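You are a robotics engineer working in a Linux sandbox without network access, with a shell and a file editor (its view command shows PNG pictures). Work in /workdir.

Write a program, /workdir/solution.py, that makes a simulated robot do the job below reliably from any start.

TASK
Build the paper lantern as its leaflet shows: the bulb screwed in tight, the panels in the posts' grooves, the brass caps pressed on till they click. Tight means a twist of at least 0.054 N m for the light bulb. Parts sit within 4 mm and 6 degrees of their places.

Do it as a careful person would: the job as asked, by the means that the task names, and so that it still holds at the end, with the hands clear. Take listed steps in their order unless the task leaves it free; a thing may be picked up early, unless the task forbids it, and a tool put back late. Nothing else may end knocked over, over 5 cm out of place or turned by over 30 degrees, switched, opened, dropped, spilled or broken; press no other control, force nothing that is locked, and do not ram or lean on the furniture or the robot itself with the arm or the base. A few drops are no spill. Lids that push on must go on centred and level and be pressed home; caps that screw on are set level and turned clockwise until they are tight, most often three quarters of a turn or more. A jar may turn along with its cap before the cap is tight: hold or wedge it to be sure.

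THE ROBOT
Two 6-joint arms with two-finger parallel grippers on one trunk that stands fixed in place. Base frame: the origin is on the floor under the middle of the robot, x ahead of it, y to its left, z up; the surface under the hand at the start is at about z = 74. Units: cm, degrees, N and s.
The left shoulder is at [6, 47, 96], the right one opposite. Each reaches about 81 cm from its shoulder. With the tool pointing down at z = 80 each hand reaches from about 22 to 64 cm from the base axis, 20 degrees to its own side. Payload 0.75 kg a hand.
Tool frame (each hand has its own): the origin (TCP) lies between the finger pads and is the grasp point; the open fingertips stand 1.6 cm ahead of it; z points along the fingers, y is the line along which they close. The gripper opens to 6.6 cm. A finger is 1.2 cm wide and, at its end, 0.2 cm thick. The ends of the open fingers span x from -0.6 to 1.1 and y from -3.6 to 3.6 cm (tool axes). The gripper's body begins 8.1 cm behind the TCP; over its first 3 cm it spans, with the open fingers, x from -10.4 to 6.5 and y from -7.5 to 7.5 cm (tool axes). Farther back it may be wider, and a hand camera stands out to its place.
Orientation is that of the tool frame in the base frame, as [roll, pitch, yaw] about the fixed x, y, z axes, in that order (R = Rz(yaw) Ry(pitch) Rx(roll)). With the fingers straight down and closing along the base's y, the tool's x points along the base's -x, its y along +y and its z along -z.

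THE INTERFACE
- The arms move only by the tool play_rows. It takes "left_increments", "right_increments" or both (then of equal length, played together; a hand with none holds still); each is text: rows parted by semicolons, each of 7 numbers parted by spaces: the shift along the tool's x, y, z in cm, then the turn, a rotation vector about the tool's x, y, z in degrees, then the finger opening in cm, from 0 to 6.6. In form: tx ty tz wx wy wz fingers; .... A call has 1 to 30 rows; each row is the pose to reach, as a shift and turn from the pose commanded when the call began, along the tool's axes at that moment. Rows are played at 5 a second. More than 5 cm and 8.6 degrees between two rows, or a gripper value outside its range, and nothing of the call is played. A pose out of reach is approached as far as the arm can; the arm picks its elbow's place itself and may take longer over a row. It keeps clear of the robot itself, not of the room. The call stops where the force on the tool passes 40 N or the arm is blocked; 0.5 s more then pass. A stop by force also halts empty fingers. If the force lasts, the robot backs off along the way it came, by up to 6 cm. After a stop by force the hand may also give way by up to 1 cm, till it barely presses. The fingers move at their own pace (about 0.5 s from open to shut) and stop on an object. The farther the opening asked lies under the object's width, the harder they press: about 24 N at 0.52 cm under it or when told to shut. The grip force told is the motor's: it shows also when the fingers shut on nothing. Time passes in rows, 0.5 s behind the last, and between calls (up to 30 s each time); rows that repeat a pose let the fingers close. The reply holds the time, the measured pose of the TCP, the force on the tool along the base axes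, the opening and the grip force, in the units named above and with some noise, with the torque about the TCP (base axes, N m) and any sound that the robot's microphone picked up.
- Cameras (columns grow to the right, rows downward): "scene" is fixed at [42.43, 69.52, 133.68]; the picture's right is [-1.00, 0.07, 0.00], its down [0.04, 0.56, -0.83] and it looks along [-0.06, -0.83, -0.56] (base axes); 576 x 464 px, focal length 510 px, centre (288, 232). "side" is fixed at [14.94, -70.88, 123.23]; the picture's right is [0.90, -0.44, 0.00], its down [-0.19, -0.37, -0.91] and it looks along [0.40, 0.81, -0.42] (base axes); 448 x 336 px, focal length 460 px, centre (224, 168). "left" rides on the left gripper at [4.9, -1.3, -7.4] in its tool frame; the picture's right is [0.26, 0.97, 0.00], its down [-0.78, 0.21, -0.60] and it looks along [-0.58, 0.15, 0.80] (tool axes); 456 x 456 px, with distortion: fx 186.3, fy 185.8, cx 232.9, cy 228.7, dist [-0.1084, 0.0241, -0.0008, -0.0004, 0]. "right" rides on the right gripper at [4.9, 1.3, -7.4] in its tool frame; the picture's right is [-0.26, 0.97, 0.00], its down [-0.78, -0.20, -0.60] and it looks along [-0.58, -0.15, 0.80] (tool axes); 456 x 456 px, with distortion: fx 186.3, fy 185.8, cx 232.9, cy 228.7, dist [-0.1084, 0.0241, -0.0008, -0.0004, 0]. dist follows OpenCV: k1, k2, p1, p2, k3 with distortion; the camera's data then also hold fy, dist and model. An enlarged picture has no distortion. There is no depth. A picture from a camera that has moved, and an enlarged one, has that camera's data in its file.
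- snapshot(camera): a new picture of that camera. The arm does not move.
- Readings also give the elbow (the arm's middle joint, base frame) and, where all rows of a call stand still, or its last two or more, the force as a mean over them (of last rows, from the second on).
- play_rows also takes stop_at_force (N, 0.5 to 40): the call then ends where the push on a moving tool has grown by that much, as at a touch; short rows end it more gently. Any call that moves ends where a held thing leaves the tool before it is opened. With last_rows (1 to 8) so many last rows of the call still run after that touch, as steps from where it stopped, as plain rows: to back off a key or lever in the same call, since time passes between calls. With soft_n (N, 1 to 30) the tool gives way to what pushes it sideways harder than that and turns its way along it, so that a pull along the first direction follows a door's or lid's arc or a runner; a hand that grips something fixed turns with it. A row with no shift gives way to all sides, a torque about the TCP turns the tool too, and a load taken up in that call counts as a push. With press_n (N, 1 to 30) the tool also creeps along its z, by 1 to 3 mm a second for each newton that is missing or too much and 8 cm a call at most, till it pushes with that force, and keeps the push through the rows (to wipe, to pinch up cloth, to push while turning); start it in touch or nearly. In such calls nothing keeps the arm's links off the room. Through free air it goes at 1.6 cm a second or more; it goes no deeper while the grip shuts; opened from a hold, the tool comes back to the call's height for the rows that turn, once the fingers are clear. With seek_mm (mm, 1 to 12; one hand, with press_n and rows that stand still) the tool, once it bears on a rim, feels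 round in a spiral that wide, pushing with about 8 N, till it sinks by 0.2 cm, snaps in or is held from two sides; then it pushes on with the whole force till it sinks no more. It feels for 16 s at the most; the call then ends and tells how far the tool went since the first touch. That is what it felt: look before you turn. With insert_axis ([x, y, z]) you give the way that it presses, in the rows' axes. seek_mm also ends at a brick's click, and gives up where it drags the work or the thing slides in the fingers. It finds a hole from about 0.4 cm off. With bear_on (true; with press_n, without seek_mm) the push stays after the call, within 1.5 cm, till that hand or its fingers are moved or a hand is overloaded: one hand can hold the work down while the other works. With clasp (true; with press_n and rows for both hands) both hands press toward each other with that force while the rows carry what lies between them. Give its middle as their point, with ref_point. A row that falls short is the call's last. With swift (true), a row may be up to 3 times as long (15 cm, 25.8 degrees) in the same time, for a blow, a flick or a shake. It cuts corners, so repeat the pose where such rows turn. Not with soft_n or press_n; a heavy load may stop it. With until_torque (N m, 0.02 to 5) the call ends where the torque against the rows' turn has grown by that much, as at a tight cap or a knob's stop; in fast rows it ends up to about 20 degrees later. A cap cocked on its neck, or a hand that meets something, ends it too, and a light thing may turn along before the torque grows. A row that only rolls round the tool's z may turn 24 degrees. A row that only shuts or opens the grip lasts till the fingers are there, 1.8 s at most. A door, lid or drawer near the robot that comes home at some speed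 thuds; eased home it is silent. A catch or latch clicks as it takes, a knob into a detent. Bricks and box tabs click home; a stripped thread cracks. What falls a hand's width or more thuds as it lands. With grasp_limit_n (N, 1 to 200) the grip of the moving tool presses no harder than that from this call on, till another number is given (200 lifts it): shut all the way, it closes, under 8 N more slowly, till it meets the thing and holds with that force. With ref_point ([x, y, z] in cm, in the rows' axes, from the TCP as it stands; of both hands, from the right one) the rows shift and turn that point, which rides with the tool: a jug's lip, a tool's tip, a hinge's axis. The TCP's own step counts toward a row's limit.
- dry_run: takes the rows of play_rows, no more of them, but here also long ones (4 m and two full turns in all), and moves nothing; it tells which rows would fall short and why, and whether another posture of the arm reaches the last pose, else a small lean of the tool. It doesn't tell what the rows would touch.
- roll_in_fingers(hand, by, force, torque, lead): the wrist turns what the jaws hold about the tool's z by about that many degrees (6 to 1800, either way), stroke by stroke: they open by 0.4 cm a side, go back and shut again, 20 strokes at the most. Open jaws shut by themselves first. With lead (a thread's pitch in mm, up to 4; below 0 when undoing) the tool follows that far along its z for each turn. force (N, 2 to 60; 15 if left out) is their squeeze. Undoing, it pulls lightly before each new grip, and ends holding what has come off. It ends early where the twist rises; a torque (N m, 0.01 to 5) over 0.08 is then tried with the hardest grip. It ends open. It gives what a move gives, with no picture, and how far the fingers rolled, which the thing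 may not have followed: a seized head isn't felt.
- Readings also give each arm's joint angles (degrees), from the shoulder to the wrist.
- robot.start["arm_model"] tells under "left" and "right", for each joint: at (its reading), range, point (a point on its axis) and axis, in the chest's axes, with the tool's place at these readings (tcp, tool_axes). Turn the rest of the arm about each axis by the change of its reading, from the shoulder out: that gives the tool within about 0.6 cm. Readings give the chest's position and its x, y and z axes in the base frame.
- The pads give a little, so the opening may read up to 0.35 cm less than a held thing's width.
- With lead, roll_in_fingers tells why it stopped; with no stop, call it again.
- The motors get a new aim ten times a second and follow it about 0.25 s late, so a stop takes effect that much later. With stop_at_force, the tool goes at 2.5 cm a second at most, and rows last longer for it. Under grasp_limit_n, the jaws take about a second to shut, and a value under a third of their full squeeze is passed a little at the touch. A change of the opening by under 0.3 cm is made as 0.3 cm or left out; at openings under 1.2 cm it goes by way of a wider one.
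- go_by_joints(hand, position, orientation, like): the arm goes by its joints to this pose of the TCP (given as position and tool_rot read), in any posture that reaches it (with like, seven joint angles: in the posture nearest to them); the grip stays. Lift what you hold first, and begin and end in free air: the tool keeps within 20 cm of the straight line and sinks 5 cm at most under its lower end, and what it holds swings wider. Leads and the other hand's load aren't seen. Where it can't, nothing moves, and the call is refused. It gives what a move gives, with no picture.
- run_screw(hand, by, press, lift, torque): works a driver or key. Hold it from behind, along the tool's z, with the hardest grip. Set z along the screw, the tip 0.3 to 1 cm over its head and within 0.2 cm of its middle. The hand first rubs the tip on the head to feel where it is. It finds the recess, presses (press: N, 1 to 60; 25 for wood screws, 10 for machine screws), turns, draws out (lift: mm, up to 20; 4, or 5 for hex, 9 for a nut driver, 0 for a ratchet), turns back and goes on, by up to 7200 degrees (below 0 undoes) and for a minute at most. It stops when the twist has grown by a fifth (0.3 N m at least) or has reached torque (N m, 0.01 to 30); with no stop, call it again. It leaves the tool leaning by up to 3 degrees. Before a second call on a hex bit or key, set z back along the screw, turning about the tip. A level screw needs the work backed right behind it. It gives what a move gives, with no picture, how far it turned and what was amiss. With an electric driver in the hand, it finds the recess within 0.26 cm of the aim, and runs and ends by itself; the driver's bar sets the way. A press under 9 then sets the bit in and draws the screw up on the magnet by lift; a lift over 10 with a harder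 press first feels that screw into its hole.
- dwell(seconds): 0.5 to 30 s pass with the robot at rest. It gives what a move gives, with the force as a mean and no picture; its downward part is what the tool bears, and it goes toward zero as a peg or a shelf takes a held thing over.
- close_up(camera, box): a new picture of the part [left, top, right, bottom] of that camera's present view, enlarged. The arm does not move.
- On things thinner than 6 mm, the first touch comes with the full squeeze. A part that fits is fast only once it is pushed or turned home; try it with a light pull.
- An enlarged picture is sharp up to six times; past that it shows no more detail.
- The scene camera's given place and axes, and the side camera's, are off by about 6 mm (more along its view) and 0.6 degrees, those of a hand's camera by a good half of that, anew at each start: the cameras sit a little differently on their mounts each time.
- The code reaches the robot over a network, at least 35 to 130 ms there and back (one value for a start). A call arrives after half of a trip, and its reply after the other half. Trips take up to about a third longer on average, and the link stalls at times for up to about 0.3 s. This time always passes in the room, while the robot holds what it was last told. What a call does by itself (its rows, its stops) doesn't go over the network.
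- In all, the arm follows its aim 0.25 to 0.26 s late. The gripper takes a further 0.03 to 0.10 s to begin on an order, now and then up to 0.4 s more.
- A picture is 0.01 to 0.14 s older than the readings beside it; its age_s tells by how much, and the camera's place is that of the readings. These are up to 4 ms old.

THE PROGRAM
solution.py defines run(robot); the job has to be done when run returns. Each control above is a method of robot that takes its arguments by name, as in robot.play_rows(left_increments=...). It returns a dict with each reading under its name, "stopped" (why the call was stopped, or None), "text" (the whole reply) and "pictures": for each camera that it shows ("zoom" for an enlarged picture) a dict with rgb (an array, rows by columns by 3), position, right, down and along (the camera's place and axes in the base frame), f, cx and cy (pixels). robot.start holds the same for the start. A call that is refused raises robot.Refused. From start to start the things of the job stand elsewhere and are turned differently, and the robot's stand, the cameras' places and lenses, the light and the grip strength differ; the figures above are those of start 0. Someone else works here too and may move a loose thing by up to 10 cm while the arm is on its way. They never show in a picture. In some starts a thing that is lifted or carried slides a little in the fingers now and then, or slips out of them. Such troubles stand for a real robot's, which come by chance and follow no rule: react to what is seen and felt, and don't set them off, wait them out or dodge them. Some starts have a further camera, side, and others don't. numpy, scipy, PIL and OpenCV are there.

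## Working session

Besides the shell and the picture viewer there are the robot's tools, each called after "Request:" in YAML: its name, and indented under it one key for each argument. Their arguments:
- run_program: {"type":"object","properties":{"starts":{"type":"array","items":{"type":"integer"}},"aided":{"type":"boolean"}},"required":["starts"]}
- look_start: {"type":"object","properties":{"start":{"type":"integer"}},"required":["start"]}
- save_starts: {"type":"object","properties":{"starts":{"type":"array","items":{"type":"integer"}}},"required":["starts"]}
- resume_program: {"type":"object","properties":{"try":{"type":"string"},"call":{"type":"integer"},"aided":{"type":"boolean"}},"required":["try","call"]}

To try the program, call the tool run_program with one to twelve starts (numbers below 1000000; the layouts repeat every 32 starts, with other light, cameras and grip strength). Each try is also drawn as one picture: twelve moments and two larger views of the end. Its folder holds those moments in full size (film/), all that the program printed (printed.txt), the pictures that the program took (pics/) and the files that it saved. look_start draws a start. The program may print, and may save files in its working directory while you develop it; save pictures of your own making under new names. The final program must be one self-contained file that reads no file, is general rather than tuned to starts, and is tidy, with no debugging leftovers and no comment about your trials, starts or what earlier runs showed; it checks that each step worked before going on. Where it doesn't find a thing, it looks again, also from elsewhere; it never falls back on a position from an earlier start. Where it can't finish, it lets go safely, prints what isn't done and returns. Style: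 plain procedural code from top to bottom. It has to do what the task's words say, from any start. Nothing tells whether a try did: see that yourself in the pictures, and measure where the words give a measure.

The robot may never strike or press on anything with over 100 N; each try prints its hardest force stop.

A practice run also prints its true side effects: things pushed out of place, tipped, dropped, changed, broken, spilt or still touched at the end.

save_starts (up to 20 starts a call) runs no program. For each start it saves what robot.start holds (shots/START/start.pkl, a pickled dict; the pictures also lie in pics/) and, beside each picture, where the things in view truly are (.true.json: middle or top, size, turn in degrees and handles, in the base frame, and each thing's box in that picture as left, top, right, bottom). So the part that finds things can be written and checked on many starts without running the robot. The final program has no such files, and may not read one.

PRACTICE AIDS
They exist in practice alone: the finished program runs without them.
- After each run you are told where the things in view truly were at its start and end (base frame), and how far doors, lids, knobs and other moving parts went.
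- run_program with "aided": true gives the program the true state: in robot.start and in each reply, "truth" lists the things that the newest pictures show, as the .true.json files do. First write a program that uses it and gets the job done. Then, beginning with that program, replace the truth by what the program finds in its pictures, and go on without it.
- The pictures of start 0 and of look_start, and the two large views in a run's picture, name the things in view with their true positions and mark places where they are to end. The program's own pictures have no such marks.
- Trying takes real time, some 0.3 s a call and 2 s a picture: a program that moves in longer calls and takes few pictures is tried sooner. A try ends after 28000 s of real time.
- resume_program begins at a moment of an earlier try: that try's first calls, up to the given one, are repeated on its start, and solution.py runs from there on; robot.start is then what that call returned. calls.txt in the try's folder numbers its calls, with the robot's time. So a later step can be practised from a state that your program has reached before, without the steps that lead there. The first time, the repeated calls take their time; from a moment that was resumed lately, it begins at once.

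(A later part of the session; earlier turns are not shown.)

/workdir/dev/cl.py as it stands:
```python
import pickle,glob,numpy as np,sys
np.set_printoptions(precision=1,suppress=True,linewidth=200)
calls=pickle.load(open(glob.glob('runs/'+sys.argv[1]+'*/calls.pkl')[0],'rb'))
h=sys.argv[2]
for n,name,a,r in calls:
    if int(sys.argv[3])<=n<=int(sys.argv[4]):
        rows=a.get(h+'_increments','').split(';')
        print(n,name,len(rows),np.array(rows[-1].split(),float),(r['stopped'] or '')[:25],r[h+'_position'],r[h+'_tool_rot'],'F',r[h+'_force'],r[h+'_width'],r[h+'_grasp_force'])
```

Request:
run_program:
  starts: [130,133,137,138,139,140,141,142,143,144,145,146]

```text
start 130: the program ran to its end; ended at 1230 s after 679 calls; force stops 0; side effects: none; picture: runs/048_start130/film.png
truly, at the start (base frame, cm): lantern base middle [49.7, 3.8, 76.4], turned 143.0 degrees; lantern post middle [35.5, 23.3, 82.8], turned -90.0 degrees; lantern post middle [35.5, 18.1, 82.8], turned 90.0 degrees; lantern post middle [35.5, 12.9, 82.8], turned 0.0 degrees; lantern post middle [35.5, 7.7, 82.8], turned -90.0 degrees; paper panel middle [47.3, 20.0, 81.1], turned -90.0 degrees; paper panel middle [51.7, 20.0, 81.1], turned -90.0 degrees; paper panel middle [55.3, 20.0, 81.1], turned -90.0 degrees; paper panel middle [59.7, 20.0, 81.1], turned -90.0 degrees; lantern top frame middle [52.0, -16.2, 76.3], turned -97.0 degrees; light bulb middle [39.2, -13.3, 75.5], turned -69.0 degrees; brass post cap middle [31.2, -12.1, 74.8], turned 54.0 degrees; brass post cap middle [40.0, -20.6, 74.8], turned 67.0 degrees; brass post cap middle [62.8, -3.3, 74.8], turned -24.0 degrees; brass post cap middle [30.6, -4.7, 74.8], turned 25.0 degrees; yellow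 valve middle [36.6, -29.2, 78.2], turned -90.0 degrees
truly, at the end (base frame, cm): lantern base middle [45.5, 6.5, 76.4], turned 179.0 degrees; lantern post middle [51.0, 11.9, 83.6], turned 179.0 degrees; lantern post middle [50.8, 1.1, 83.6], turned 89.0 degrees; lantern post middle [40.2, 12.0, 83.6], turned -91.0 degrees; lantern post middle [40.0, 1.2, 83.6], turned -1.0 degrees; paper panel middle [45.4, 1.1, 83.5], turned -1.0 degrees; paper panel middle [45.6, 11.9, 83.5], turned 179.0 degrees; paper panel middle [40.1, 6.7, 83.5], turned -91.0 degrees; paper panel middle [50.9, 6.5, 83.5], turned -91.0 degrees; lantern top frame middle [45.5, 6.6, 92.6], turned -91.0 degrees; light bulb middle [45.5, 6.5, 80.7], turned -96.0 degrees; brass post cap middle [51.0, 11.9, 92.7], turned 69.0 degrees; brass post cap middle [40.0, 1.2, 92.7], turned 12.0 degrees; brass post cap middle [50.7, 1.1, 92.7], turned -77.0 degrees; brass post cap middle [40.2, 12.0, 92.7], turned -162.0 degrees; tube shield middle [36.6, -34.7, 78.3], turned 90.0 degrees
Trouble: cap 3 is not where it was.
Trouble: cap 3 is no longer in the hand.
The lantern is built.

start 133: the program ran to its end; ended at 1182 s after 635 calls; force stops 1, the hardest at 40 N; side effects: none; picture: runs/048_start133/film.png
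truly, at the start (base frame, cm): lantern base middle [47.5, 8.6, 76.4], turned 99.0 degrees; lantern post middle [35.5, 28.3, 82.8], turned -90.0 degrees; lantern post middle [35.5, 23.1, 82.8], turned 90.0 degrees; lantern post middle [35.5, 17.9, 82.8], turned 0.0 degrees; lantern post middle [35.5, 12.7, 82.8], turned -90.0 degrees; paper panel middle [47.3, 25.0, 81.1], turned -90.0 degrees; paper panel middle [51.7, 25.0, 81.1], turned -90.0 degrees; paper panel middle [55.3, 25.0, 81.1], turned -90.0 degrees; paper panel middle [59.7, 25.0, 81.1], turned -90.0 degrees; lantern top frame middle [50.4, -13.2, 76.3], turned -177.0 degrees; light bulb middle [61.4, -4.5, 75.5], turned -105.0 degrees; brass post cap middle [67.2, 8.1, 74.8], turned 142.0 degrees; brass post cap middle [33.9, -4.3, 74.8], turned 4.0 degrees; brass post cap middle [29.9, 25.1, 74.8], turned 36.0 degrees; brass post cap middle [43.3, 20.2, 74.8], turned 136.0 degrees; yellow valve middle [36.6, -24.3, 78.2], turned -90.0 degrees
truly, at the end (base frame, cm): lantern base middle [47.1, 8.9, 76.4], turned 98.0 degrees; lantern post middle [42.5, 2.8, 83.6], turned 8.0 degrees; lantern post middle [51.7, 15.0, 83.6], turned -172.0 degrees; lantern post middle [41.0, 13.5, 83.6], turned -82.0 degrees; lantern post middle [53.2, 4.3, 83.6], turned 98.0 degrees; paper panel middle [41.8, 8.2, 83.5], turned 98.0 degrees; paper panel middle [46.3, 14.3, 83.5], turned 8.0 degrees; paper panel middle [47.9, 3.6, 83.5], turned 8.0 degrees; paper panel middle [52.5, 9.8, 83.5], turned -81.0 degrees; lantern top frame middle [47.1, 8.9, 92.6], turned -172.0 degrees; light bulb middle [47.1, 8.9, 80.7], turned -107.0 degrees; brass post cap middle [53.3, 4.3, 92.7], turned 151.0 degrees; brass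 post cap middle [42.5, 2.8, 92.7], turned -169.0 degrees; brass post cap middle [51.7, 15.0, 92.7], turned -163.0 degrees; brass post cap middle [40.9, 13.5, 92.7], turned 159.0 degrees; tube shield middle [36.6, -29.8, 78.3], turned 90.0 degrees
Trouble: cap 4 is no longer in the hand.
The lantern is built.

start 137: the program ran to its end; ended at 1096 s after 624 calls; force stops 0; side effects: none; picture: runs/048_start137/film.png
truly, at the start (base frame, cm): lantern base middle [56.0, -16.3, 76.4], turned -125.0 degrees; lantern post middle [35.5, 3.3, 82.8], turned -90.0 degrees; lantern post middle [35.5, -1.9, 82.8], turned 90.0 degrees; lantern post middle [35.5, -7.1, 82.8], turned 0.0 degrees; lantern post middle [35.5, -12.3, 82.8], turned -90.0 degrees; paper panel middle [47.3, 0.0, 81.1], turned -90.0 degrees; paper panel middle [51.7, 0.0, 81.1], turned -90.0 degrees; paper panel middle [55.3, 0.0, 81.1], turned -90.0 degrees; paper panel middle [59.7, 0.0, 81.1], turned -90.0 degrees; lantern top frame middle [52.6, -35.4, 76.3], turned -96.0 degrees; light bulb middle [38.5, -26.8, 75.5], turned -121.0 degrees; brass post cap middle [41.8, -11.8, 74.8], turned -69.0 degrees; brass post cap middle [42.4, 5.2, 74.8], turned -109.0 degrees; brass post cap middle [34.2, 11.9, 74.8], turned 117.0 degrees; brass post cap middle [42.2, -1.0, 74.8], turned 20.0 degrees; orange cassette case middle [44.8, 65.2, 79.8], turned -90.0 degrees
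truly, at the end (base frame, cm): lantern base middle [35.9, -26.1, 76.4], turned -107.0 degrees; lantern post middle [29.2, -29.7, 83.6], turned -17.0 degrees; lantern post middle [39.5, -32.8, 83.6], turned 73.0 degrees; lantern post middle [32.3, -19.4, 83.6], turned -107.0 degrees; lantern post middle [42.6, -22.5, 83.6], turned 163.0 degrees; paper panel middle [34.4, -31.3, 83.5], turned -17.0 degrees; paper panel middle [41.1, -27.7, 83.5], turned -107.0 degrees; paper panel middle [30.8, -24.5, 83.5], turned -106.0 degrees; paper panel middle [37.5, -20.9, 83.5], turned 163.0 degrees; lantern top frame middle [35.9, -26.1, 92.6], turned -107.0 degrees; light bulb middle [35.9, -26.1, 80.7], turned -40.0 degrees; brass post cap middle [29.3, -29.7, 92.7], turned -124.0 degrees; brass post cap middle [39.5, -32.8, 92.7], turned -63.0 degrees; brass post cap middle [32.3, -19.4, 92.7], turned 105.0 degrees; brass post cap middle [42.6, -22.5, 92.7], turned -59.0 degrees
Trouble: no free way.
Trouble: cap 3 is no longer in the hand.
The lantern is built.

start 138: the program ran to its end; ended at 1215 s after 661 calls; force stops 0; side effects: none; picture: runs/048_start138/film.png
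truly, at the start (base frame, cm): lantern base middle [47.3, 0.6, 76.4], turned -175.0 degrees; lantern post middle [30.5, 18.3, 82.8], turned -90.0 degrees; lantern post middle [30.5, 13.1, 82.8], turned 90.0 degrees; lantern post middle [30.5, 7.9, 82.8], turned 0.0 degrees; lantern post middle [30.5, 2.7, 82.8], turned -90.0 degrees; paper panel middle [42.3, 15.0, 81.1], turned -90.0 degrees; paper panel middle [46.7, 15.0, 81.1], turned -90.0 degrees; paper panel middle [50.3, 15.0, 81.1], turned -90.0 degrees; paper panel middle [54.7, 15.0, 81.1], turned -90.0 degrees; lantern top frame middle [47.7, -21.9, 76.3], turned -19.0 degrees; light bulb middle [31.4, -8.0, 75.5], turned -84.0 degrees; brass post cap middle [30.0, 26.5, 74.8], turned -31.0 degrees; brass post cap middle [35.3, 5.5, 74.8], turned -87.0 degrees; brass post cap middle [37.6, -10.3, 74.8], turned 100.0 degrees; brass post cap middle [53.8, -10.2, 74.8], turned -179.0 degrees; teal cassette case middle [39.8, 75.6, 79.8], turned -90.0 degrees
truly, at the end (base frame, cm): lantern base middle [32.5, -9.5, 76.4], turned -151.0 degrees; lantern post middle [25.3, -7.4, 83.6], turned -61.0 degrees; lantern post middle [30.4, -16.8, 83.6], turned 29.0 degrees; lantern post middle [39.8, -11.6, 83.6], turned 119.0 degrees; lantern post middle [34.6, -2.1, 83.6], turned -151.0 degrees; paper panel middle [35.1, -14.2, 83.5], turned -151.0 degrees; paper panel middle [30.0, -4.7, 83.5], turned -151.0 degrees; paper panel middle [37.2, -6.9, 83.5], turned -61.0 degrees; paper panel middle [27.8, -12.1, 83.5], turned -61.0 degrees; lantern top frame middle [32.5, -9.5, 92.6], turned 119.0 degrees; light bulb middle [32.5, -9.5, 80.7], turned -95.0 degrees; brass post cap middle [25.3, -7.4, 92.7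], turned 151.0 degrees; brass post cap middle [34.6, -2.1, 92.7], turned 57.0 degrees; brass post cap middle [39.8, -11.6, 92.7], turned -66.0 degrees; brass post cap middle [30.4, -16.8, 92.7], turned -105.0 degrees; yellow valve middle [31.6, -34.2, 78.2], turned -90.0 degrees
Trouble: cap 1 is not where it was.
The lantern is built.

start 139: the program ran to its end; ended at 1295 s after 716 calls; force stops 0; side effects: none; picture: runs/048_start139/film.png
truly, at the start (base frame, cm): lantern base middle [52.7, 3.0, 76.4], turned 27.0 degrees; lantern post middle [35.5, 23.3, 82.8], turned -90.0 degrees; lantern post middle [35.5, 18.1, 82.8], turned 90.0 degrees; lantern post middle [35.5, 12.9, 82.8], turned 0.0 degrees; lantern post middle [35.5, 7.7, 82.8], turned -90.0 degrees; paper panel middle [47.3, 20.0, 81.1], turned -90.0 degrees; paper panel middle [51.7, 20.0, 81.1], turned -90.0 degrees; paper panel middle [55.3, 20.0, 81.1], turned -90.0 degrees; paper panel middle [59.7, 20.0, 81.1], turned -90.0 degrees; lantern top frame middle [58.6, -17.8, 76.3], turned -104.0 degrees; light bulb middle [31.4, -21.2, 75.5], turned -94.0 degrees; brass post cap middle [43.3, -9.9, 74.8], turned -25.0 degrees; brass post cap middle [34.1, -9.7, 74.8], turned -156.0 degrees; brass post cap middle [40.7, 1.0, 74.8], turned -93.0 degrees; brass post cap middle [44.3, -21.7, 74.8], turned -77.0 degrees; yellow valve middle [36.6, -29.2, 78.2], turned -90.0 degrees
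truly, at the end (base frame, cm): lantern base middle [45.1, 6.5, 76.4], turned -1.0 degrees; lantern post middle [50.5, 11.9, 83.6], turned 179.0 degrees; lantern post middle [50.4, 1.1, 83.6], turned 89.0 degrees; lantern post middle [39.7, 12.0, 83.6], turned -91.0 degrees; lantern post middle [39.6, 1.2, 83.6], turned -1.0 degrees; paper panel middle [39.6, 6.5, 83.5], turned -90.0 degrees; paper panel middle [45.1, 12.0, 83.5], turned 0.0 degrees; paper panel middle [50.5, 6.5, 83.5], turned -91.0 degrees; paper panel middle [45.0, 1.1, 83.5], turned 0.0 degrees; lantern top frame middle [45.0, 6.6, 92.6], turned -90.0 degrees; light bulb middle [45.1, 6.5, 80.7], turned -115.0 degrees; brass post cap middle [50.4, 1.1, 92.7], turned -106.0 degrees; brass post cap middle [39.7, 12.0, 92.7], turned -91.0 degrees; brass post cap middle [50.5, 11.9, 92.7], turned 81.0 degrees; brass post cap middle [39.6, 1.2, 92.7], turned 166.0 degrees; tube shield middle [36.6, -34.7, 78.3], turned 90.0 degrees
Trouble: base is not where it was.
Trouble: cap 1 is no longer in the hand.
The lantern is built.

start 140: the program ran to its end; ended at 1184 s after 675 calls; force stops 0; side effects: none; picture: runs/048_start140/film.png
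truly, at the start (base frame, cm): lantern base middle [51.8, -2.5, 76.4], turned 150.0 degrees; lantern post middle [30.5, 18.3, 82.8], turned -90.0 degrees; lantern post middle [30.5, 13.1, 82.8], turned 90.0 degrees; lantern post middle [30.5, 7.9, 82.8], turned 0.0 degrees; lantern post middle [30.5, 2.7, 82.8], turned -90.0 degrees; paper panel middle [42.3, 15.0, 81.1], turned -90.0 degrees; paper panel middle [46.7, 15.0, 81.1], turned -90.0 degrees; paper panel middle [50.3, 15.0, 81.1], turned -90.0 degrees; paper panel middle [54.7, 15.0, 81.1], turned -90.0 degrees; lantern top frame middle [54.6, -23.7, 76.3], turned -98.0 degrees; light bulb middle [36.7, -28.2, 75.5], turned -79.0 degrees; brass post cap middle [36.0, 8.3, 74.8], turned 7.0 degrees; brass post cap middle [32.1, -17.7, 74.8], turned 87.0 degrees; brass post cap middle [36.4, -0.3, 74.8], turned -51.0 degrees; brass post cap middle [35.2, -9.4, 74.8], turned 171.0 degrees; white valve middle [37.2, -34.3, 78.2], turned -90.0 degrees
truly, at the end (base frame, cm): lantern base middle [39.9, -2.4, 76.4], turned 178.0 degrees; lantern post middle [34.3, -7.7, 83.6], turned -2.0 degrees; lantern post middle [45.1, -8.0, 83.6], turned 88.0 degrees; lantern post middle [45.5, 2.8, 83.6], turned 178.0 degrees; lantern post middle [34.6, 3.1, 83.6], turned -92.0 degrees; paper panel middle [34.5, -2.3, 83.5], turned -92.0 degrees; paper panel middle [40.1, 3.0, 83.5], turned -1.0 degrees; paper panel middle [45.3, -2.6, 83.5], turned -92.0 degrees; paper panel middle [39.7, -7.8, 83.5], turned -2.0 degrees; lantern top frame middle [39.9, -2.4, 92.6], turned -91.0 degrees; light bulb middle [39.9, -2.4, 80.7], turned -80.0 degrees; brass post cap middle [45.5, 2.8, 92.7], turned 70.0 degrees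; brass post cap middle [34.3, -7.7, 92.7], turned 152.0 degrees; brass post cap middle [34.6, 3.1, 92.7], turned 27.0 degrees; brass post cap middle [45.1, -8.0, 92.7], turned -76.0 degrees; yellow valve middle [31.6, -34.3, 78.2], turned -90.0 degrees
Trouble: cap 3 is not where it was.
The lantern is built.

start 141: the program ran to its end; ended at 801 s after 536 calls; force stops 0; side effects: lantern bulb on the floor; picture: runs/048_start141/film.png
truly, at the start (base frame, cm): lantern base middle [50.0, -0.4, 76.4], turned 179.0 degrees; lantern post middle [35.5, 23.3, 82.8], turned -90.0 degrees; lantern post middle [35.5, 18.1, 82.8], turned 90.0 degrees; lantern post middle [35.5, 12.9, 82.8], turned 0.0 degrees; lantern post middle [35.5, 7.7, 82.8], turned -90.0 degrees; paper panel middle [47.3, 20.0, 81.1], turned -90.0 degrees; paper panel middle [51.7, 20.0, 81.1], turned -90.0 degrees; paper panel middle [55.3, 20.0, 81.1], turned -90.0 degrees; paper panel middle [59.7, 20.0, 81.1], turned -90.0 degrees; lantern top frame middle [53.1, -17.3, 76.3], turned 9.0 degrees; light bulb middle [29.3, -25.6, 75.5], turned -150.0 degrees; brass post cap middle [30.6, 0.2, 74.8], turned 121.0 degrees; brass post cap middle [37.6, 1.0, 74.8], turned 24.0 degrees; brass post cap middle [28.3, 15.4, 74.8], turned 30.0 degrees; brass post cap middle [62.3, -5.6, 74.8], turned 78.0 degrees; yellow valve middle [36.6, -29.3, 78.2], turned -90.0 degrees
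truly, at the end (base frame, cm): lantern base middle [45.4, 6.6, 76.4], turned 179.0 degrees; lantern post middle [35.5, 23.3, 82.8], turned -90.0 degrees; lantern post middle [35.5, 18.1, 82.8], turned 90.0 degrees; lantern post middle [35.5, 12.9, 82.8], turned 0.0 degrees; lantern post middle [35.5, 7.7, 82.8], turned -90.0 degrees; paper panel middle [47.3, 20.0, 81.1], turned -90.0 degrees; paper panel middle [51.7, 20.0, 81.1], turned -90.0 degrees; paper panel middle [55.3, 20.0, 81.1], turned -90.0 degrees; paper panel middle [59.7, 20.0, 81.1], turned -90.0 degrees; lantern top frame middle [53.1, -17.3, 76.3], turned 9.0 degrees; light bulb middle [1.6, -25.8, 1.5], turned 69.0 degrees; brass post cap middle [30.6, 0.2, 74.8], turned 121.0 degrees; brass post cap middle [36.3, -8.6, 74.8], turned -150.0 degrees; brass post cap middle [28.3, 15.4, 74.8], turned 30.0 degrees; brass post cap middle [62.3, -5.6, 74.8], turned 78.0 degrees; tube shield middle [36.6, -34.8, 78.3], turned 90.0 degrees
Trouble: bulb is no longer in the hand.
Trouble: bulb is not found.
Trouble: bulb is not found.
Trouble: bulb is not found.
Trouble: bulb is not found.
Trouble: bulb is not found.
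Trouble: bulb is out of reach.
Stopped: a step has failed again and again.
Not done: bulb, post, panel, frame, cap.

start 142: the program ran to its end; ended at 1106 s after 631 calls; force stops 0; side effects: none; picture: runs/048_start142/film.png
truly, at the start (base frame, cm): lantern base middle [48.0, -2.2, 76.4], turned -92.0 degrees; lantern post middle [30.5, 18.3, 82.8], turned -90.0 degrees; lantern post middle [30.5, 13.1, 82.8], turned 90.0 degrees; lantern post middle [30.5, 7.9, 82.8], turned 0.0 degrees; lantern post middle [30.5, 2.7, 82.8], turned -90.0 degrees; paper panel middle [42.3, 15.0, 81.1], turned -90.0 degrees; paper panel middle [46.7, 15.0, 81.1], turned -90.0 degrees; paper panel middle [50.3, 15.0, 81.1], turned -90.0 degrees; paper panel middle [54.7, 15.0, 81.1], turned -90.0 degrees; lantern top frame middle [52.6, -21.3, 76.3], turned -173.0 degrees; light bulb middle [39.5, -24.4, 75.5], turned -67.0 degrees; brass post cap middle [27.9, 32.7, 74.8], turned 4.0 degrees; brass post cap middle [30.9, -5.8, 74.8], turned 115.0 degrees; brass post cap middle [60.6, 0.8, 74.8], turned 99.0 degrees; brass post cap middle [31.2, -17.9, 74.8], turned -138.0 degrees; white valve middle [37.2, -34.3, 78.2], turned -90.0 degrees
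truly, at the end (base frame, cm): lantern base middle [39.8, 2.1, 76.4], turned -90.0 degrees; lantern post middle [34.5, -3.3, 83.6], turned 0.0 degrees; lantern post middle [45.2, 7.6, 83.6], turned -180.0 degrees; lantern post middle [45.3, -3.3, 83.6], turned 90.0 degrees; lantern post middle [34.4, 7.4, 83.6], turned -90.0 degrees; paper panel middle [34.4, 2.1, 83.5], turned -90.0 degrees; paper panel middle [39.8, 7.5, 83.5], turned 1.0 degrees; paper panel middle [39.8, -3.3, 83.5], turned 0.0 degrees; paper panel middle [45.3, 2.1, 83.5], turned -90.0 degrees; lantern top frame middle [39.9, 2.1, 92.6], turned -89.0 degrees; light bulb middle [39.8, 2.1, 80.7], turned -89.0 degrees; brass post cap middle [45.2, 7.6, 92.7], turned 53.0 degrees; brass post cap middle [45.3, -3.3, 92.7], turned -59.0 degrees; brass post cap middle [34.4, 7.4, 92.7], turned 84.0 degrees; brass post cap middle [34.5, -3.3, 92.7], turned -165.0 degrees; yellow valve middle [31.6, -34.3, 78.2], turned -90.0 degrees
Trouble: cap 4 has moved.
The lantern is built.

start 143: the program ran to its end; ended at 3311 s after 1519 calls; force stops 0; side effects: none; picture: runs/048_start143/film.png
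truly, at the start (base frame, cm): lantern base middle [40.8, 0.3, 76.4], turned 174.0 degrees; lantern post middle [30.5, 23.3, 82.8], turned -90.0 degrees; lantern post middle [30.5, 18.1, 82.8], turned 90.0 degrees; lantern post middle [30.5, 12.9, 82.8], turned 0.0 degrees; lantern post middle [30.5, 7.7, 82.8], turned -90.0 degrees; paper panel middle [42.3, 20.0, 81.1], turned -90.0 degrees; paper panel middle [46.7, 20.0, 81.1], turned -90.0 degrees; paper panel middle [50.3, 20.0, 81.1], turned -90.0 degrees; paper panel middle [54.7, 20.0, 81.1], turned -90.0 degrees; lantern top frame middle [51.2, -18.0, 76.3], turned -166.0 degrees; light bulb middle [58.9, 4.7, 75.5], turned -24.0 degrees; brass post cap middle [25.6, -2.0, 74.8], turned 65.0 degrees; brass post cap middle [38.4, -12.2, 74.8], turned 103.0 degrees; brass post cap middle [60.3, -4.4, 74.8], turned 159.0 degrees; brass post cap middle [27.2, -9.4, 74.8], turned -122.0 degrees; yellow valve middle [31.6, -29.3, 78.2], turned -90.0 degrees
truly, at the end (base frame, cm): lantern base middle [40.3, 6.6, 76.4], turned 178.0 degrees; lantern post middle [34.6, 1.0, 83.6], turned -2.0 degrees; lantern post middle [34.7, 12.6, 84.0], turned -92.0 degrees; lantern post middle [46.2, 11.8, 83.6], turned 178.0 degrees; lantern post middle [45.7, 0.9, 83.6], turned 88.0 degrees; paper panel middle [40.9, 11.9, 84.3], turned 179.0 degrees; paper panel middle [34.8, 6.9, 84.0], turned -93.0 degrees; paper panel middle [46.0, 6.3, 83.5], turned -93.0 degrees; paper panel middle [54.9, 20.3, 81.1], turned -90.0 degrees; lantern top frame middle [51.2, -18.0, 76.3], turned -166.0 degrees; light bulb middle [40.3, 6.6, 80.7], turned -85.0 degrees; brass post cap middle [25.6, -2.0, 74.8], turned 65.0 degrees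; brass post cap middle [38.4, -12.2, 74.8], turned 103.0 degrees; brass post cap middle [60.3, -4.4, 74.8], turned 159.0 degrees; brass post cap middle [27.2, -9.4, 74.8], turned -122.0 degrees; tube shield middle [31.6, -34.8, 78.3], turned 90.0 degrees
Trouble: panel 3 does not go into its grooves.
Trouble: panel 3 does not go into its grooves.
Trouble: panel 4 does not go into its grooves.
Trouble: panel 4 does not go into its grooves.
Trouble: panel 4 does not go into its grooves.
Trouble: panel 4 does not go into its grooves.
Trouble: panel 4 does not go into its grooves.
Trouble: panel 4 does not go into its grooves.
Trouble: panel 4 does not go into its grooves.
Stopped: a step has failed again and again.
Not done: panel, frame, cap.

start 144: the program ran to its end; ended at 1262 s after 714 calls; force stops 0; side effects: none; picture: runs/048_start144/film.png
truly, at the start (base frame, cm): lantern base middle [53.2, 0.4, 76.4], turned 87.0 degrees; lantern post middle [35.5, 23.3, 82.8], turned -90.0 degrees; lantern post middle [35.5, 18.1, 82.8], turned 90.0 degrees; lantern post middle [35.5, 12.9, 82.8], turned 0.0 degrees; lantern post middle [35.5, 7.7, 82.8], turned -90.0 degrees; paper panel middle [47.3, 20.0, 81.1], turned -90.0 degrees; paper panel middle [51.7, 20.0, 81.1], turned -90.0 degrees; paper panel middle [55.3, 20.0, 81.1], turned -90.0 degrees; paper panel middle [59.7, 20.0, 81.1], turned -90.0 degrees; lantern top frame middle [53.8, -18.5, 76.3], turned 100.0 degrees; light bulb middle [34.6, -23.0, 75.5], turned 4.0 degrees; brass post cap middle [34.4, -12.9, 74.8], turned 46.0 degrees; brass post cap middle [36.5, -7.2, 74.8], turned 4.0 degrees; brass post cap middle [34.4, -3.0, 74.8], turned -36.0 degrees; brass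 post cap middle [42.5, -19.0, 74.8], turned -48.0 degrees; yellow valve middle [36.6, -29.2, 78.2], turned -90.0 degrees
truly, at the end (base frame, cm): lantern base middle [45.5, 6.0, 76.4], turned 85.0 degrees; lantern post middle [51.4, 10.9, 83.6], turned 175.0 degrees; lantern post middle [50.5, 0.2, 83.6], turned 85.0 degrees; lantern post middle [40.6, 11.8, 83.6], turned -95.0 degrees; lantern post middle [39.7, 1.0, 83.6], turned -5.0 degrees; paper panel middle [50.9, 5.6, 83.5], turned -95.0 degrees; paper panel middle [45.9, 11.4, 83.5], turned -4.0 degrees; paper panel middle [40.1, 6.4, 83.5], turned -95.0 degrees; paper panel middle [45.0, 0.6, 83.5], turned -4.0 degrees; lantern top frame middle [45.6, 6.0, 92.6], turned 85.0 degrees; light bulb middle [45.5, 6.0, 80.7], turned -98.0 degrees; brass post cap middle [50.5, 0.2, 92.7], turned -80.0 degrees; brass post cap middle [40.6, 11.8, 92.7], turned -82.0 degrees; brass post cap middle [51.5, 10.9, 92.7], turned 141.0 degrees; brass post cap middle [39.6, 1.0, 92.7], turned -64.0 degrees; tube shield middle [36.6, -34.7, 78.3], turned 90.0 degrees
Trouble: cap 2 is no longer in the hand.
The lantern is built.

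start 145: the program ran to its end; ended at 731 s after 426 calls; force stops 0; side effects: lantern panel on the floor; picture: runs/048_start145/film.png
truly, at the start (base frame, cm): lantern base middle [49.4, -19.3, 76.4], turned -80.0 degrees; lantern post middle [35.5, 3.3, 82.8], turned -90.0 degrees; lantern post middle [35.5, -1.9, 82.8], turned 90.0 degrees; lantern post middle [35.5, -7.1, 82.8], turned 0.0 degrees; lantern post middle [35.5, -12.3, 82.8], turned -90.0 degrees; paper panel middle [47.3, 0.0, 81.1], turned -90.0 degrees; paper panel middle [51.7, 0.0, 81.1], turned -90.0 degrees; paper panel middle [55.3, 0.0, 81.1], turned -90.0 degrees; paper panel middle [59.7, 0.0, 81.1], turned -90.0 degrees; lantern top frame middle [48.1, -37.4, 76.3], turned 83.0 degrees; light bulb middle [33.8, -43.7, 75.5], turned -18.0 degrees; brass post cap middle [37.1, -25.3, 74.8], turned 101.0 degrees; brass post cap middle [41.4, 4.9, 74.8], turned 79.0 degrees; brass post cap middle [62.6, -22.9, 74.8], turned 136.0 degrees; brass post cap middle [65.8, -8.9, 74.8], turned -98.0 degrees; carousel platter middle [49.5, 21.5, 76.3], turned -90.0 degrees
truly, at the end (base frame, cm): lantern base middle [45.3, -18.7, 76.4], turned -119.0 degrees; lantern post middle [47.4, -26.1, 83.6], turned 61.0 degrees; lantern post middle [52.6, -16.6, 83.6], turned 151.0 degrees; lantern post middle [38.0, -20.9, 83.6], turned -29.0 degrees; lantern post middle [43.1, -11.4, 83.6], turned -119.0 degrees; paper panel middle [42.7, -23.5, 83.5], turned -29.0 degrees; paper panel middle [17.5, -39.8, 0.2], turned 175.0 degrees; paper panel middle [55.3, 0.0, 81.1], turned -90.0 degrees; paper panel middle [59.7, 0.0, 81.1], turned -90.0 degrees; lantern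 top frame middle [48.1, -37.4, 76.3], turned 83.0 degrees; light bulb middle [45.3, -18.7, 80.7], turned -71.0 degrees; brass post cap middle [60.7, -32.9, 74.8], turned 0.0 degrees; brass post cap middle [41.4, 4.9, 74.8], turned 79.0 degrees; brass post cap middle [62.6, -22.9, 74.8], turned 136.0 degrees; brass post cap middle [62.0, -40.2, 74.8], turned -120.0 degrees
Trouble: panel 2 is not seen in the hand.
Trouble: panel 2 is no longer in the hand.
Trouble: panel 2 is not found.
Trouble: panel 2 is not found.
Trouble: panel 2 is not found.
Trouble: panel 2 is not found.
Trouble: panel 2 is not found.
Stopped: a step has failed again and again.
Not done: panel, frame, cap.

start 146: the program ran to its end; ended at 1184 s after 673 calls; force stops 0; side effects: none; picture: runs/048_start146/film.png
truly, at the start (base frame, cm): lantern base middle [45.1, -6.9, 76.4], turned -92.0 degrees; lantern post middle [30.5, 13.3, 82.8], turned -90.0 degrees; lantern post middle [30.5, 8.1, 82.8], turned 90.0 degrees; lantern post middle [30.5, 2.9, 82.8], turned 0.0 degrees; lantern post middle [30.5, -2.3, 82.8], turned -90.0 degrees; paper panel middle [42.3, 10.0, 81.1], turned -90.0 degrees; paper panel middle [46.7, 10.0, 81.1], turned -90.0 degrees; paper panel middle [50.3, 10.0, 81.1], turned -90.0 degrees; paper panel middle [54.7, 10.0, 81.1], turned -90.0 degrees; lantern top frame middle [45.0, -24.8, 76.3], turned -168.0 degrees; light bulb middle [30.4, -19.8, 75.5], turned 132.0 degrees; brass post cap middle [61.2, -21.2, 74.8], turned -30.0 degrees; brass post cap middle [60.6, -13.9, 74.8], turned 156.0 degrees; brass post cap middle [31.5, -9.1, 74.8], turned 93.0 degrees; brass post cap middle [25.6, -13.1, 74.8], turned -77.0 degrees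; carousel platter middle [44.5, 31.5, 76.3], turned -90.0 degrees
truly, at the end (base frame, cm): lantern base middle [41.5, -4.3, 76.4], turned -91.0 degrees; lantern post middle [36.2, 1.2, 83.6], turned -92.0 degrees; lantern post middle [47.1, 1.0, 83.6], turned 179.0 degrees; lantern post middle [46.8, -9.9, 83.6], turned 89.0 degrees; lantern post middle [36.0, -9.6, 83.6], turned -1.0 degrees; paper panel middle [41.4, -9.7, 83.5], turned 178.0 degrees; paper panel middle [36.1, -4.2, 83.5], turned -91.0 degrees; paper panel middle [47.0, -4.5, 83.5], turned -91.0 degrees; paper panel middle [41.6, 1.1, 83.5], turned -1.0 degrees; lantern top frame middle [41.6, -4.3, 92.6], turned -91.0 degrees; light bulb middle [41.5, -4.3, 80.7], turned -56.0 degrees; brass post cap middle [36.0, -9.6, 92.7], turned 176.0 degrees; brass post cap middle [36.2, 1.2, 92.7], turned -155.0 degrees; brass post cap middle [46.8, -9.9, 92.7], turned -74.0 degrees; brass post cap middle [47.1, 1.0, 92.7], turned -75.0 degrees; yellow valve middle [31.6, -39.3, 78.2], turned -90.0 degrees
The lantern is built.
```

```bash
cd /workdir && cp -r src /tmp/src_048 && ./lg 048_start141 | grep -v " see " | sed -n 1,80p | cut -c1-180
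```

```text
== /workdir/runs/048_start141/log.txt
[4 7s] ===== find 
[6 7s]   -> examine scene camera base [50.5 -2. ] True [50.5  -0.47 74.  ] yaw -1.1 tilt 0.0
[8 7s] ===== find 
[10 7s]   -> examine scene camera racks [35.5 17.5] True [35.69 17.27 73.98] yaw 0.4 tilt 0.1
[10 7s] ===== calibrate left
[31 60s]   -> calibrate left [ 0.41  0.47 -0.55 -0.2   1.47 -2.24] sd [0.57 0.25 0.19 0.09 0.09 0.35]
[32 66s] ===== calibrate right
[54 118s]   -> calibrate right [ 1.16 -0.14  0.25 -3.86  0.66  3.83] sd [0.56 0.22 0.15 0.07 0.07 0.35]
[55 122s] ===== locate_racks
[57 127s]   -> examine right camera racks [35.69 17.27] True [35.27 15.13 73.99] yaw 0.1 tilt 0.1
[58 127s]   -> locate_racks [35.36 15.14 73.99] yaw 0.5 tilt 0.1
[58 127s] ===== read_grooves
[60 132s]   -> note_grooves post 1 [1. 0.]
[60 132s]   -> note_grooves post 2 read yaw 2
[60 132s]   -> note_grooves post 3 read yaw 93
[60 132s]   -> note_grooves post 4 [ 0.   -0.76]
[62 136s]   -> note_grooves post 1 read yaw -89
[62 136s]   -> note_grooves post 4 read yaw -89
[64 142s] ===== check_places 
[69 142s] ===== find 
[71 142s]   -> examine scene camera bulb [ 76.97 -25.63] False 
[72 142s]   -> examine scene camera bulb [ 29.47 -25.27] True [ 25.93 -27.71  74.8 ] yaw 28.5 tilt 79.6
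[73 142s]   -> examine scene camera frame [ 53.45 -18.2 ] True [ 53.03 -17.66  74.  ] yaw 8.5 tilt 0.1
[74 142s]   -> examine scene camera cap 1 [27.86 15.23] True [26.86 14.61 74.85] yaw 29.8 tilt 90.0
[75 142s]   -> examine scene camera cap 2 [62.42 -6.17] True [62.06 -7.3  74.85] yaw 78.5 tilt 89.9
[76 142s]   -> examine scene camera cap 3 [30.4  -0.26] True [31.08 -1.18 74.85] yaw 120.7 tilt 89.9
[78 142s]   -> examine side camera cap 4 [37.4   0.76] True [36.17  0.04 74.85] yaw 23.4 tilt 90.1
[78 142s] COMPARE layout 13 base 0.3/-0 bulb 0.5/-2 frame 0.4/-1 post1 0.4/1 post2 0.4/2 post3 0.3/1 post4 0.3/1 panel1 0.2/2 panel2 0.2/-0 panel3 0.2/-0 panel4 0.2/-0 cap1 0.3/-0 
[78 142s] CHECKPOINT surveyed
[78 142s]   -> choose_site [45.38  6.27 74.04] yaw 0.0 tilt 0.0 cpu 45
[78 142s] ===== set_base 
[78 142s] pick_up right cap 4 lean -20 az 40 at [-0.79  0.    0.69] [36.17  0.04 74.85] yaw 23.4 tilt 90.1
[86 178s]   -> line_up None sd 0.200 mm [364.1  -2.2 793.5] deg [-31.4  86.8  30.4]
[86 178s]   -> pick_up width 1.58
[86 178s] put_down right [35.72 -7.53 74.9 ] yaw -60.0 tilt 90.0
[90 185s]   -> line_up None sd 0.203 mm [357.2 -75.4 794.6] deg [ 46.7  81.2 -46.5]
[91 187s]   -> hover mm [-0.2 -0.3  1.1] deg [-0.1  0.  -0.1]
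[92 188s]   -> ease_in mm [-0.  -0.4 -0.1] deg [-0.1  0.2  0.1] F [-0. -0. -1.] read [-2.6 -4.8  5. ]
[92 188s] let_go right cap 4 [35.68 -7.54 75.  ] yaw -59.9 tilt 90.2 lean -21 az -58
[95 191s] slide_base [49.93 -0.71 74.04] yaw -1.3 tilt 0.0 -> [45.38  6.27 74.04] yaw 0.0 tilt 0.0
[101 201s]   -> ease_in mm [0.1 1.9 0.7] deg [ 0.8  0.6 -0.9] F [0. 0. 0.] read [-6.4 -5.5 -4.5]
[102 201s]   -> watch_base 0.56 [49.91 -0.5  74.16] yaw 0.1 tilt 0.5
[103 203s]   -> ease_in mm [3.3 1.  2.5] deg [ 1.3  0.4 -0.7] F [0. 0. 0.] read [-9.3 -7.4 -4.2]
[104 203s]   -> watch_base 0.72 [47.96  2.84 74.28] yaw -0.4 tilt 1.2
[105 206s]   -> ease_in mm [1.2 0.9 1.9] deg [ 0.9  0.4 -0.6] F [0. 0. 0.] read [ -9.7 -12.2  -5.5]
[106 206s]   -> watch_base 0.71 [45.15  6.23 74.29] yaw -0.4 tilt 1.4
[107 207s]   -> ease_in mm [0.6 1.3 0.9] deg [ 0.4  0.2 -0.1] F [-0.  -0.  -6.5] read [4.9 6.4 7.3]
[107 207s] let_go right base [45.21  6.36 74.13] yaw -0.5 tilt 0.4 lean 32 az 71
[110 210s]   -> slide_base [45.28  6.46 74.03] yaw -0.5 tilt 0.0
[110 210s] CHECKPOINT set_base 0
[110 210s] ===== fit_next bulb
[110 210s] pick_up right bulb lean -25 az -117 at [-0.23  0.06  4.38] [ 25.91 -27.71  74.8 ] yaw 28.4 tilt 79.7
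[117 222s]   -> line_up None sd 0.174 mm [ 260.1 -280.1  791.1] deg [-21.1  75.   24.9]
[117 222s]   -> pick_up width 3.20
[118 225s]    reply play_rows heard: thud | stopped in row 9 (right hand): the held thing left the tool; the commanded pose is now the measured one
[119 226s] lose bulb
[119 226s] !! Trouble: bulb is no longer in the hand.
[123 226s]   -> is_at bulb False
[125 226s]   -> examine right camera bulb [28.94 -0.19] False 
[127 226s]   -> examine side camera bulb [27.44 -1.19] False 
[128 226s]   -> examine side camera bulb [27.46 -6.19] False 
[129 226s]   -> examine side camera bulb [ 27.48 -12.19] False 
[133 233s]   -> examine right camera bulb [28.44 -0.19] False 
[134 233s]   -> examine right camera bulb [ 27.99 -12.69] False 
[135 233s]   -> examine right camera bulb [27.46 -7.19] False 
[146 255s]   -> examine scene camera bulb [ 77.04 -24.99] False 
[147 255s]   -> examine scene camera bulb [ 67.52 -21.03] False 
[148 255s]   -> examine scene camera bulb [ 68.   -16.03] False 
[150 255s]   -> examine side camera bulb [ 69.54 -26.52] False 
[151 255s]   -> examine side camera bulb [ 66.03 -22.54] False 
[152 255s]   -> examine side camera bulb [27.37 16.81] False 
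[155 263s]   -> examine right camera bulb [31.81 31.32] False 
[156 263s]   -> examine right camera bulb [37.82 27.85] False 
[157 263s]   -> examine right camera bulb [32.34 23.33] False 
[162 273s]   -> examine right camera bulb [ 67.01 -18.53] False 
[163 273s]   -> examine right camera bulb [ 66.03 -23.54] False 
[164 273s]   -> examine right camera bulb [ 75.52 -21.5 ] False 
[167 281s]   -> examine right camera bulb [ 68.01 -19.03] False 
[168 281s]   -> examine right camera bulb [ 66.53 -24.04] False 
```

```bash
cd /workdir && sed -n 1,195p src/i_handling.py
```

```text
# ---------------------------------------------------------------- taking, carrying and letting go

WEIGHT = {"frame": 1.0, "base": 6.5}
RELAY_COST = 3.5
TABLE_EDGE = -8.0
RESTS = {"cap": np.r_[turn_z(all_round(12)) @ LYING["cap"], turn_z(all_round(12))],
         "bulb": turn_z(all_round(12)) @ LYING["bulb"], "frame": turn_z(all_round(12))}


def go_to(cell, hand, tool, **options):
    """Brings the tool to a pose through free air, with the other arm out of the way."""
    q = posture(shoulder(cell, hand), tool)
    make_room(cell, hand, [q])
    insist(travel(cell, hand, q, **options) or (
        travel(cell, OTHER[hand], PARKED[OTHER[hand]]) and travel(cell, hand, q, **options)), "no free way")


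def widest_opening(cell, hand, name, tool, width):
    """An opening that leaves the fingers as much room outside as inside."""
    spares = np.arange(SPARE, 2.3, 0.2)
    free = clearance(cell, hand, np.array([tool] * len(spares)), width + spares, room(cell, [name]))
    return min(6.6, width + spares[np.argmax(np.minimum(free + 0.1, spares / 2) + 0.05 * spares)])


def off_table(cell, hand, tool):
    """The least shift upward that keeps the fingertips off the table at a tool's pose."""
    gap = gaps(finger_bodies(tool[None], cell["arms"][hand]["width"]), box_list(GROUND[:1]))[0]
    return shift(0, 0, max(0.03 - gap, 0))


def reach_for(cell, hand, name, grip, width):
    """Looks at a part once more from close by and puts the open fingers round it."""
    planned = pose_of(cell, name) @ grip
    go_to(cell, hand, planned @ shift(0, 0, -BACK), opening=widest_opening(cell, hand, name, planned, width), hold=1)
    seen = sharpen(cell, name, hand, [grip[:3, 3]], 0.12, [name], rounds=3)[name]
    if seen == 0 or (not seen and cell["parents"][name] is None):
        lose(cell, name)
    insist(seen, f"{name} is not where it was")
    tool = pose_of(cell, name) @ grip
    insist(np.linalg.norm(tool - planned) < 1.5, f"{name} has moved")
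    tool = off_table(cell, hand, tool) @ tool
    make_room(cell, hand, [posture(shoulder(cell, hand), tool)])
    settle(cell, hand, tool @ shift(0, 0, -2.8), 0.25)
    settle(cell, hand, tool, 0.2, tries=2)
    insist(np.linalg.norm((pose_of(cell, hand) - tool)[:3, 3]) < 1, "the fingers have met something")
    if borne(cell, hand):
        cell["arms"][hand]["trim"] = np.zeros(6)
        go_straight(cell, hand, shift(0, 0, max((pose_of(cell, hand) - tool)[2, 3], 0) + 0.05) @ tool)


def shut_on(cell, hand, name, grip):
    """Shuts the fingers on the part between them, which is then taken to move with the hand."""
    holding = GRIPS[kind_of(name)]
    taken, held = holding["taken"][grip], holding["held"][grip]
    tool = pose_of(cell, name) @ taken
    set_fingers(cell, hand, 0, grasp_limit_n=holding["squeeze"])
    miss = to_twist(inverse(pose_of(cell, hand)) @ tool) * (1, 0, 1, 0, 1, 0)
    if cell["parents"][name] in (None, "racks"):
        cell["rested"][name] = cell["poses"][name], cell["parents"][name]
    set_frame(cell, name, from_twist(miss) @ inverse(held), doubt(0.01, 0.1), hand)
    loosen(cell, name, slide_doubt(cell, name, 0.15, 2))
    if kind_of(name) in LYING:
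        askew = max(abs(held[2, 1]), abs(taken[2, 1] - held[2, 1]))
        loosen(cell, name, doubt(0.03, (2, 2, 4 + 30 * askew * (askew < 0.7)), held))
    cell["arms"][hand].update(holds=name, lift=WEIGHT.get(name, 0))


def take_hold(cell, hand, name, grip):
    taken, width = (GRIPS[kind_of(name)][key][grip] for key in ("taken", "width"))
    cell["tried"] = cell["tried"][-3:] + [(hand, pose_of(cell, name) @ taken)]
    reach_for(cell, hand, name, taken, width)
    shut_on(cell, hand, name, grip)


def lift(cell, hand, rise):
    """Lifts what the hand has taken, and looks how it sits in the fingers."""
    go_straight(cell, hand, shift(0, 0, rise) @ pose_of(cell, hand), 1.2, hold=1)
    line_up(cell, hand, None, shape_of(cell["arms"][hand]["holds"])["boxes"][0], 0.25)


def pick_up(cell, hand, name, grip):
    rise = lift_for(cell, name)
    take_hold(cell, hand, name, grip)
    lift(cell, hand, rise)
    cell["tried"] = []


def let_go(cell, hand, pose, covariance, parent=None):
    """Opens the fingers and draws back. The part is taken to be at this pose."""
    arm = cell["arms"][hand]
    name, tool = arm["holds"], pose_of(cell, hand)
    arm.update(holds=None, lift=0)
    set_frame(cell, name, pose, covariance, parent)
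    set_fingers(cell, hand, widest_opening(cell, hand, name, tool, arm["width"] + 0.2))
    go_straight(cell, hand, tool @ shift(0, 0, -BACK))


def tool_for(cell, hand, place):
    """The tool's pose that brings the held part to a place."""
    return place @ inverse(cell["poses"][cell["arms"][hand]["holds"]])


def bring_over(cell, hand, place, rise=LIFT):
    go_to(cell, hand, tool_for(cell, hand, shift(0, 0, rise) @ place), hold=1)
    make_room(cell, hand, [posture(shoulder(cell, hand), tool_for(cell, hand, place))])


def hover(cell, hand, place, tolerance=0.2, tries=3):
    """Brings the held part to a place in free air."""
    name = cell["arms"][hand]["holds"]
    settle(cell, hand, tool_for(cell, hand, place), tolerance, cell["poses"][name][:3, 3], tries)
    if np.linalg.norm((pose_of(cell, name) - place)[:3, 3]) > 1.4:
        loosen(cell, name, leeway_of(cell, name))
        raise RuntimeError(f"{name} does not get over its place")


def ease_in(cell, hand, *steps, pace=0.8):
    """Goes on through places of the held part, each with the force that it exerts if it is held up there."""
    return push(cell, hand, [(tool_for(cell, hand, place), force) for place, force in steps], pace)


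def line_up(cell, hand, onto, points, tolerance, others=(), afresh=False):
    """Looks at the held part, and at what it goes onto, till some points of it are known well against that.

    Where the cameras at hand do not suffice, the other hand comes to look. Afresh, what was seen before is
    doubted and that hand first looks from new places. A part that may lie anywhere can be put down unseen.
    """
    name = cell["arms"][hand]["holds"]
    axis = cell["poses"][name][:3, 2]
    loosen(cell, name, slide_doubt(cell, name, 0.15, 3))
    if onto:
        loosen(cell, "base", doubt((0.1, 0.1, 0), (0, 0, 0.7)))
    names = [onto] * bool(onto) + list(others) + [name]
    working = grown(arm_at(cell, hand, joints(cell, hand)), 5)
    if afresh:
        loosen(cell, name, slide_doubt(cell, name, 0.6, 8))
        for frame in [side + " shoulder" for side in HANDS] + fixed_cameras(cell):
            loosen(cell, frame, doubt(0.2, 0.1))
        sharpen(cell, name, onto, points, tolerance / 3, names, OTHER[hand], working, 3, cell["lenses"])
    seen = sharpen(cell, name, onto, points, tolerance, names)
    if onto and not seen[name]:
        seen.update(sharpen(cell, name, hand, points, tolerance, [name], rounds=2))
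    if not seen[name]:
        loosen(cell, name, slide_doubt(cell, name, 0.5, 20))
    if not seen[name] or seen.get(onto) == 0 or point_doubt(cell, onto, name, points) > 2 * tolerance:
        again = sharpen(cell, name, onto, points, tolerance, names, OTHER[hand], working, 3)
        if onto and seen[onto] == again[onto] == 0:
            lose(cell, "base")
        insist(not onto or "base" not in cell["lost"], "the base has moved")
        insist(seen[name] or again[name] or (not onto and kind_of(name) in RESTS), f"{name} is not seen in the hand")
    insist(cell["poses"][name][:3, 2] @ axis > 0.7, f"{name} lies the other way round in the hand")


def on_table(cell):
    return [name for name in parts(cell, "base", *RESTS) if cell["parents"][name] is None]


def lower_onto(cell, hand, place):
    """Brings the held part down on a free place."""
    name = cell["arms"][hand]["holds"]
    if not cell["lost"]:
        check_places(cell, [other for other in on_table(cell) if np.linalg.norm((pose_of(cell, other) - place)[:2, 3])
                            < 11 + sum(np.abs(shape_of(part)["boxes"][..., :2]).max() for part in (name, other))])
    others = box_list(GROUND[1:] + loose_bodies(cell, ["racks"] * (kind_of(name) not in RESTS)))
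    insist(gaps([(place[None], shape_of(name)["boxes"])], others)[0] > 0, f"the place for {name} is taken")
    bring_over(cell, hand, place)
    line_up(cell, hand, None, [(0, 0, 0)], 0.2)
    place = off_table(cell, hand, tool_for(cell, hand, place)) @ place
    hover(cell, hand, shift(0, 0, 1.2) @ place, 0.3)
    ease_in(cell, hand, (place, -(1 + cell["arms"][hand]["lift"]) * Z))


def put_down(cell, hand, place):
    name = cell["arms"][hand]["holds"]
    lower_onto(cell, hand, place)
    let_go(cell, hand, place, resting_doubt(name, place, 0.4, 6))
    sharpen(cell, name, hand, [(0, 0, 0)], 0.15, [name], rounds=2)


def regrip(cell, hand, grip, place):
    """Stands the held part on the table and shifts the fingers on it, opened so little that it cannot fall."""
    arm = cell["arms"][hand]
    name = arm["holds"]
    cell["regripped"].append(name)
    lower_onto(cell, hand, place)
    upright = levelled(pose_of(cell, name), place[2, 3])
    upright[:2, 3] += (pose_of(cell, hand)[:2, 3] - upright[:2, 3]) @ np.outer(*[pose_of(cell, hand)[:2, 1]] * 2)
    arm["holds"] = None
    set_frame(cell, name, upright, resting_doubt(name, upright, 0.2, 2))
    set_fingers(cell, hand, arm["width"] + 0.8)
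    go_straight(cell, hand, upright @ GRIPS[kind_of(name)]["taken"][grip], 0.8)
    shut_on(cell, hand, name, grip)
    lift(cell, hand, LIFT)
```

```bash
cd /workdir && ./lg 048_start141 see | awk -F'[[ ]' '$2>=110 && $2<=123' | cut -c1-180; python3 dev/cl.py 048_start141 right 111 121; ./vw 048_start141 3 450 112 113 117 118 119 120; ls runs/048_start141/views | sed -n 1,400p | grep -E "^01[12]" | tr '\n' ' '
```

```text
[110 210s]    see 110 scene base q0.60 n747 s1  [ 0.14  0.27 -0.02] [-0.  -0.1 -0.1]
[110 210s]   -> slide_base [45.28  6.46 74.03] yaw -0.5 tilt 0.0
[110 210s] CHECKPOINT set_base 0
[110 210s] ===== fit_next bulb
[110 210s] pick_up right bulb lean -25 az -117 at [-0.23  0.06  4.38] [ 25.91 -27.71  74.8 ] yaw 28.4 tilt 79.7
[112 216s]    see 112 right bulb q0.68 n217 s16  [-0.17 -0.05  0.24] [-1.5 -0.8  0.5]
[117 222s]    see 117 right bulb q0.68 n198 s1  [ 0.19  0.   -0.1 ] [-0.3 -2.5  0.2]
[117 222s]   -> line_up None sd 0.174 mm [ 260.1 -280.1  791.1] deg [-21.1  75.   24.9]
[117 222s]   -> pick_up width 3.20
[118 225s]    reply play_rows heard: thud | stopped in row 9 (right hand): the held thing left the tool; the commanded pose is now the measured one
[119 226s] lose bulb
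[119 226s] !! Trouble: bulb is no longer in the hand.
[120 226s]    see 120 side bulb q0.04 n191 s1 REJECTED [ 0.05 -0.1  -0.09] [ 0.1 -0.8 -0. ]
[121 226s]    see 121 right bulb q0.12 n201 s8 REJECTED [-0.02 -0.36  0.46] [ 2.5 -0.3  0.1]
[122 226s]    see 122 side bulb q0.05 n193 s1 REJECTED [ 0.05 -0.07 -0.05] [-1.1 -0.4 -0. ]
[123 226s]    see 123 right bulb q0.11 n192 s8 REJECTED [-0.01 -0.36  0.45] [ 2.4 -0.9 -0. ]
[123 226s]   -> is_at bulb False
111 play_rows 16 [ 28.    5.9 -14.3  18.   57.4  46.7   4.2]  [29.95, -23.5, 79.76] [-168.3, -20.3, -158.6] F [4.4, 5.4, -4.1] 4.12 0.1
113 play_rows 2 [-0.1  0.   1.1  0.1 -1.6 -1.7  4.2]  [29.76, -24.01, 78.91] [-168.4, -19.5, -157.5] F [5.1, 4.2, -2.5] 4.12 0.0
114 play_rows 4 [ 0.1 -0.3  3.6  0.5  1.2  0.6  4.2]  [29.28, -24.96, 76.4] [-168.4, -19.2, -157.2] F [0.6, 2.0, 1.7] 4.12 0.0
115 play_rows 3 [0. 0. 0. 0. 0. 0. 0.]  [29.22, -25.12, 76.29] [-168.1, -19.2, -157.6] F [1.2, 1.6, 5.5] 3.2 10.1
116 play_rows 6 [ 1.3 -0.8 -5.1 -0.7 -1.1 -0.4  0. ]  [29.1, -25.29, 80.65] [-168.2, -19.7, -157.3] F [-1.2, -0.2, -4.2] 3.2 9.9
118 play_rows 25 [-24.3  18.1 -18.3 -32.1 -77.2 -58.7   0. ] stopped in row 9 (right h [33.09, -12.86, 81.54] [163.3, -3.4, -132.9] F [0.1, -1.1, -0.4] 0.0 0.0
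119 go_by_joints 1 []  [33.07, -12.89, 81.55] [163.3, -3.5, -132.9] F [-1.3, -1.5, -1.6] 0.0 0.0
0110.jpg 0110.pkl 0112.jpg 0112.pkl 0117.jpg 0117.pkl 0120.jpg 0120.pkl 0121.jpg 0121.pkl 0122.jpg 0122.pkl 0123.jpg 0123.pkl 0124.jpg 0124.pkl 0125.jpg 0125.pkl 0126.jpg 0126.pkl 0127.jpg 0127.pkl 0128.jpg 0128.pkl 0129.jpg 0129.pkl Traceback (most recent call last):
  File "/workdir/./vw", line 10, in <module>
    else: im=np.array(Image.open(glob.glob(f'/workdir/runs/{run}*/views/{n:04d}.jpg')[0]))
                                 ~~~~~~~~~~~~~~~~~~~~~~~~~~~~~~~~~~~~~~~~~~~~~~~~~~~~^^^
IndexError: list index out of range
```

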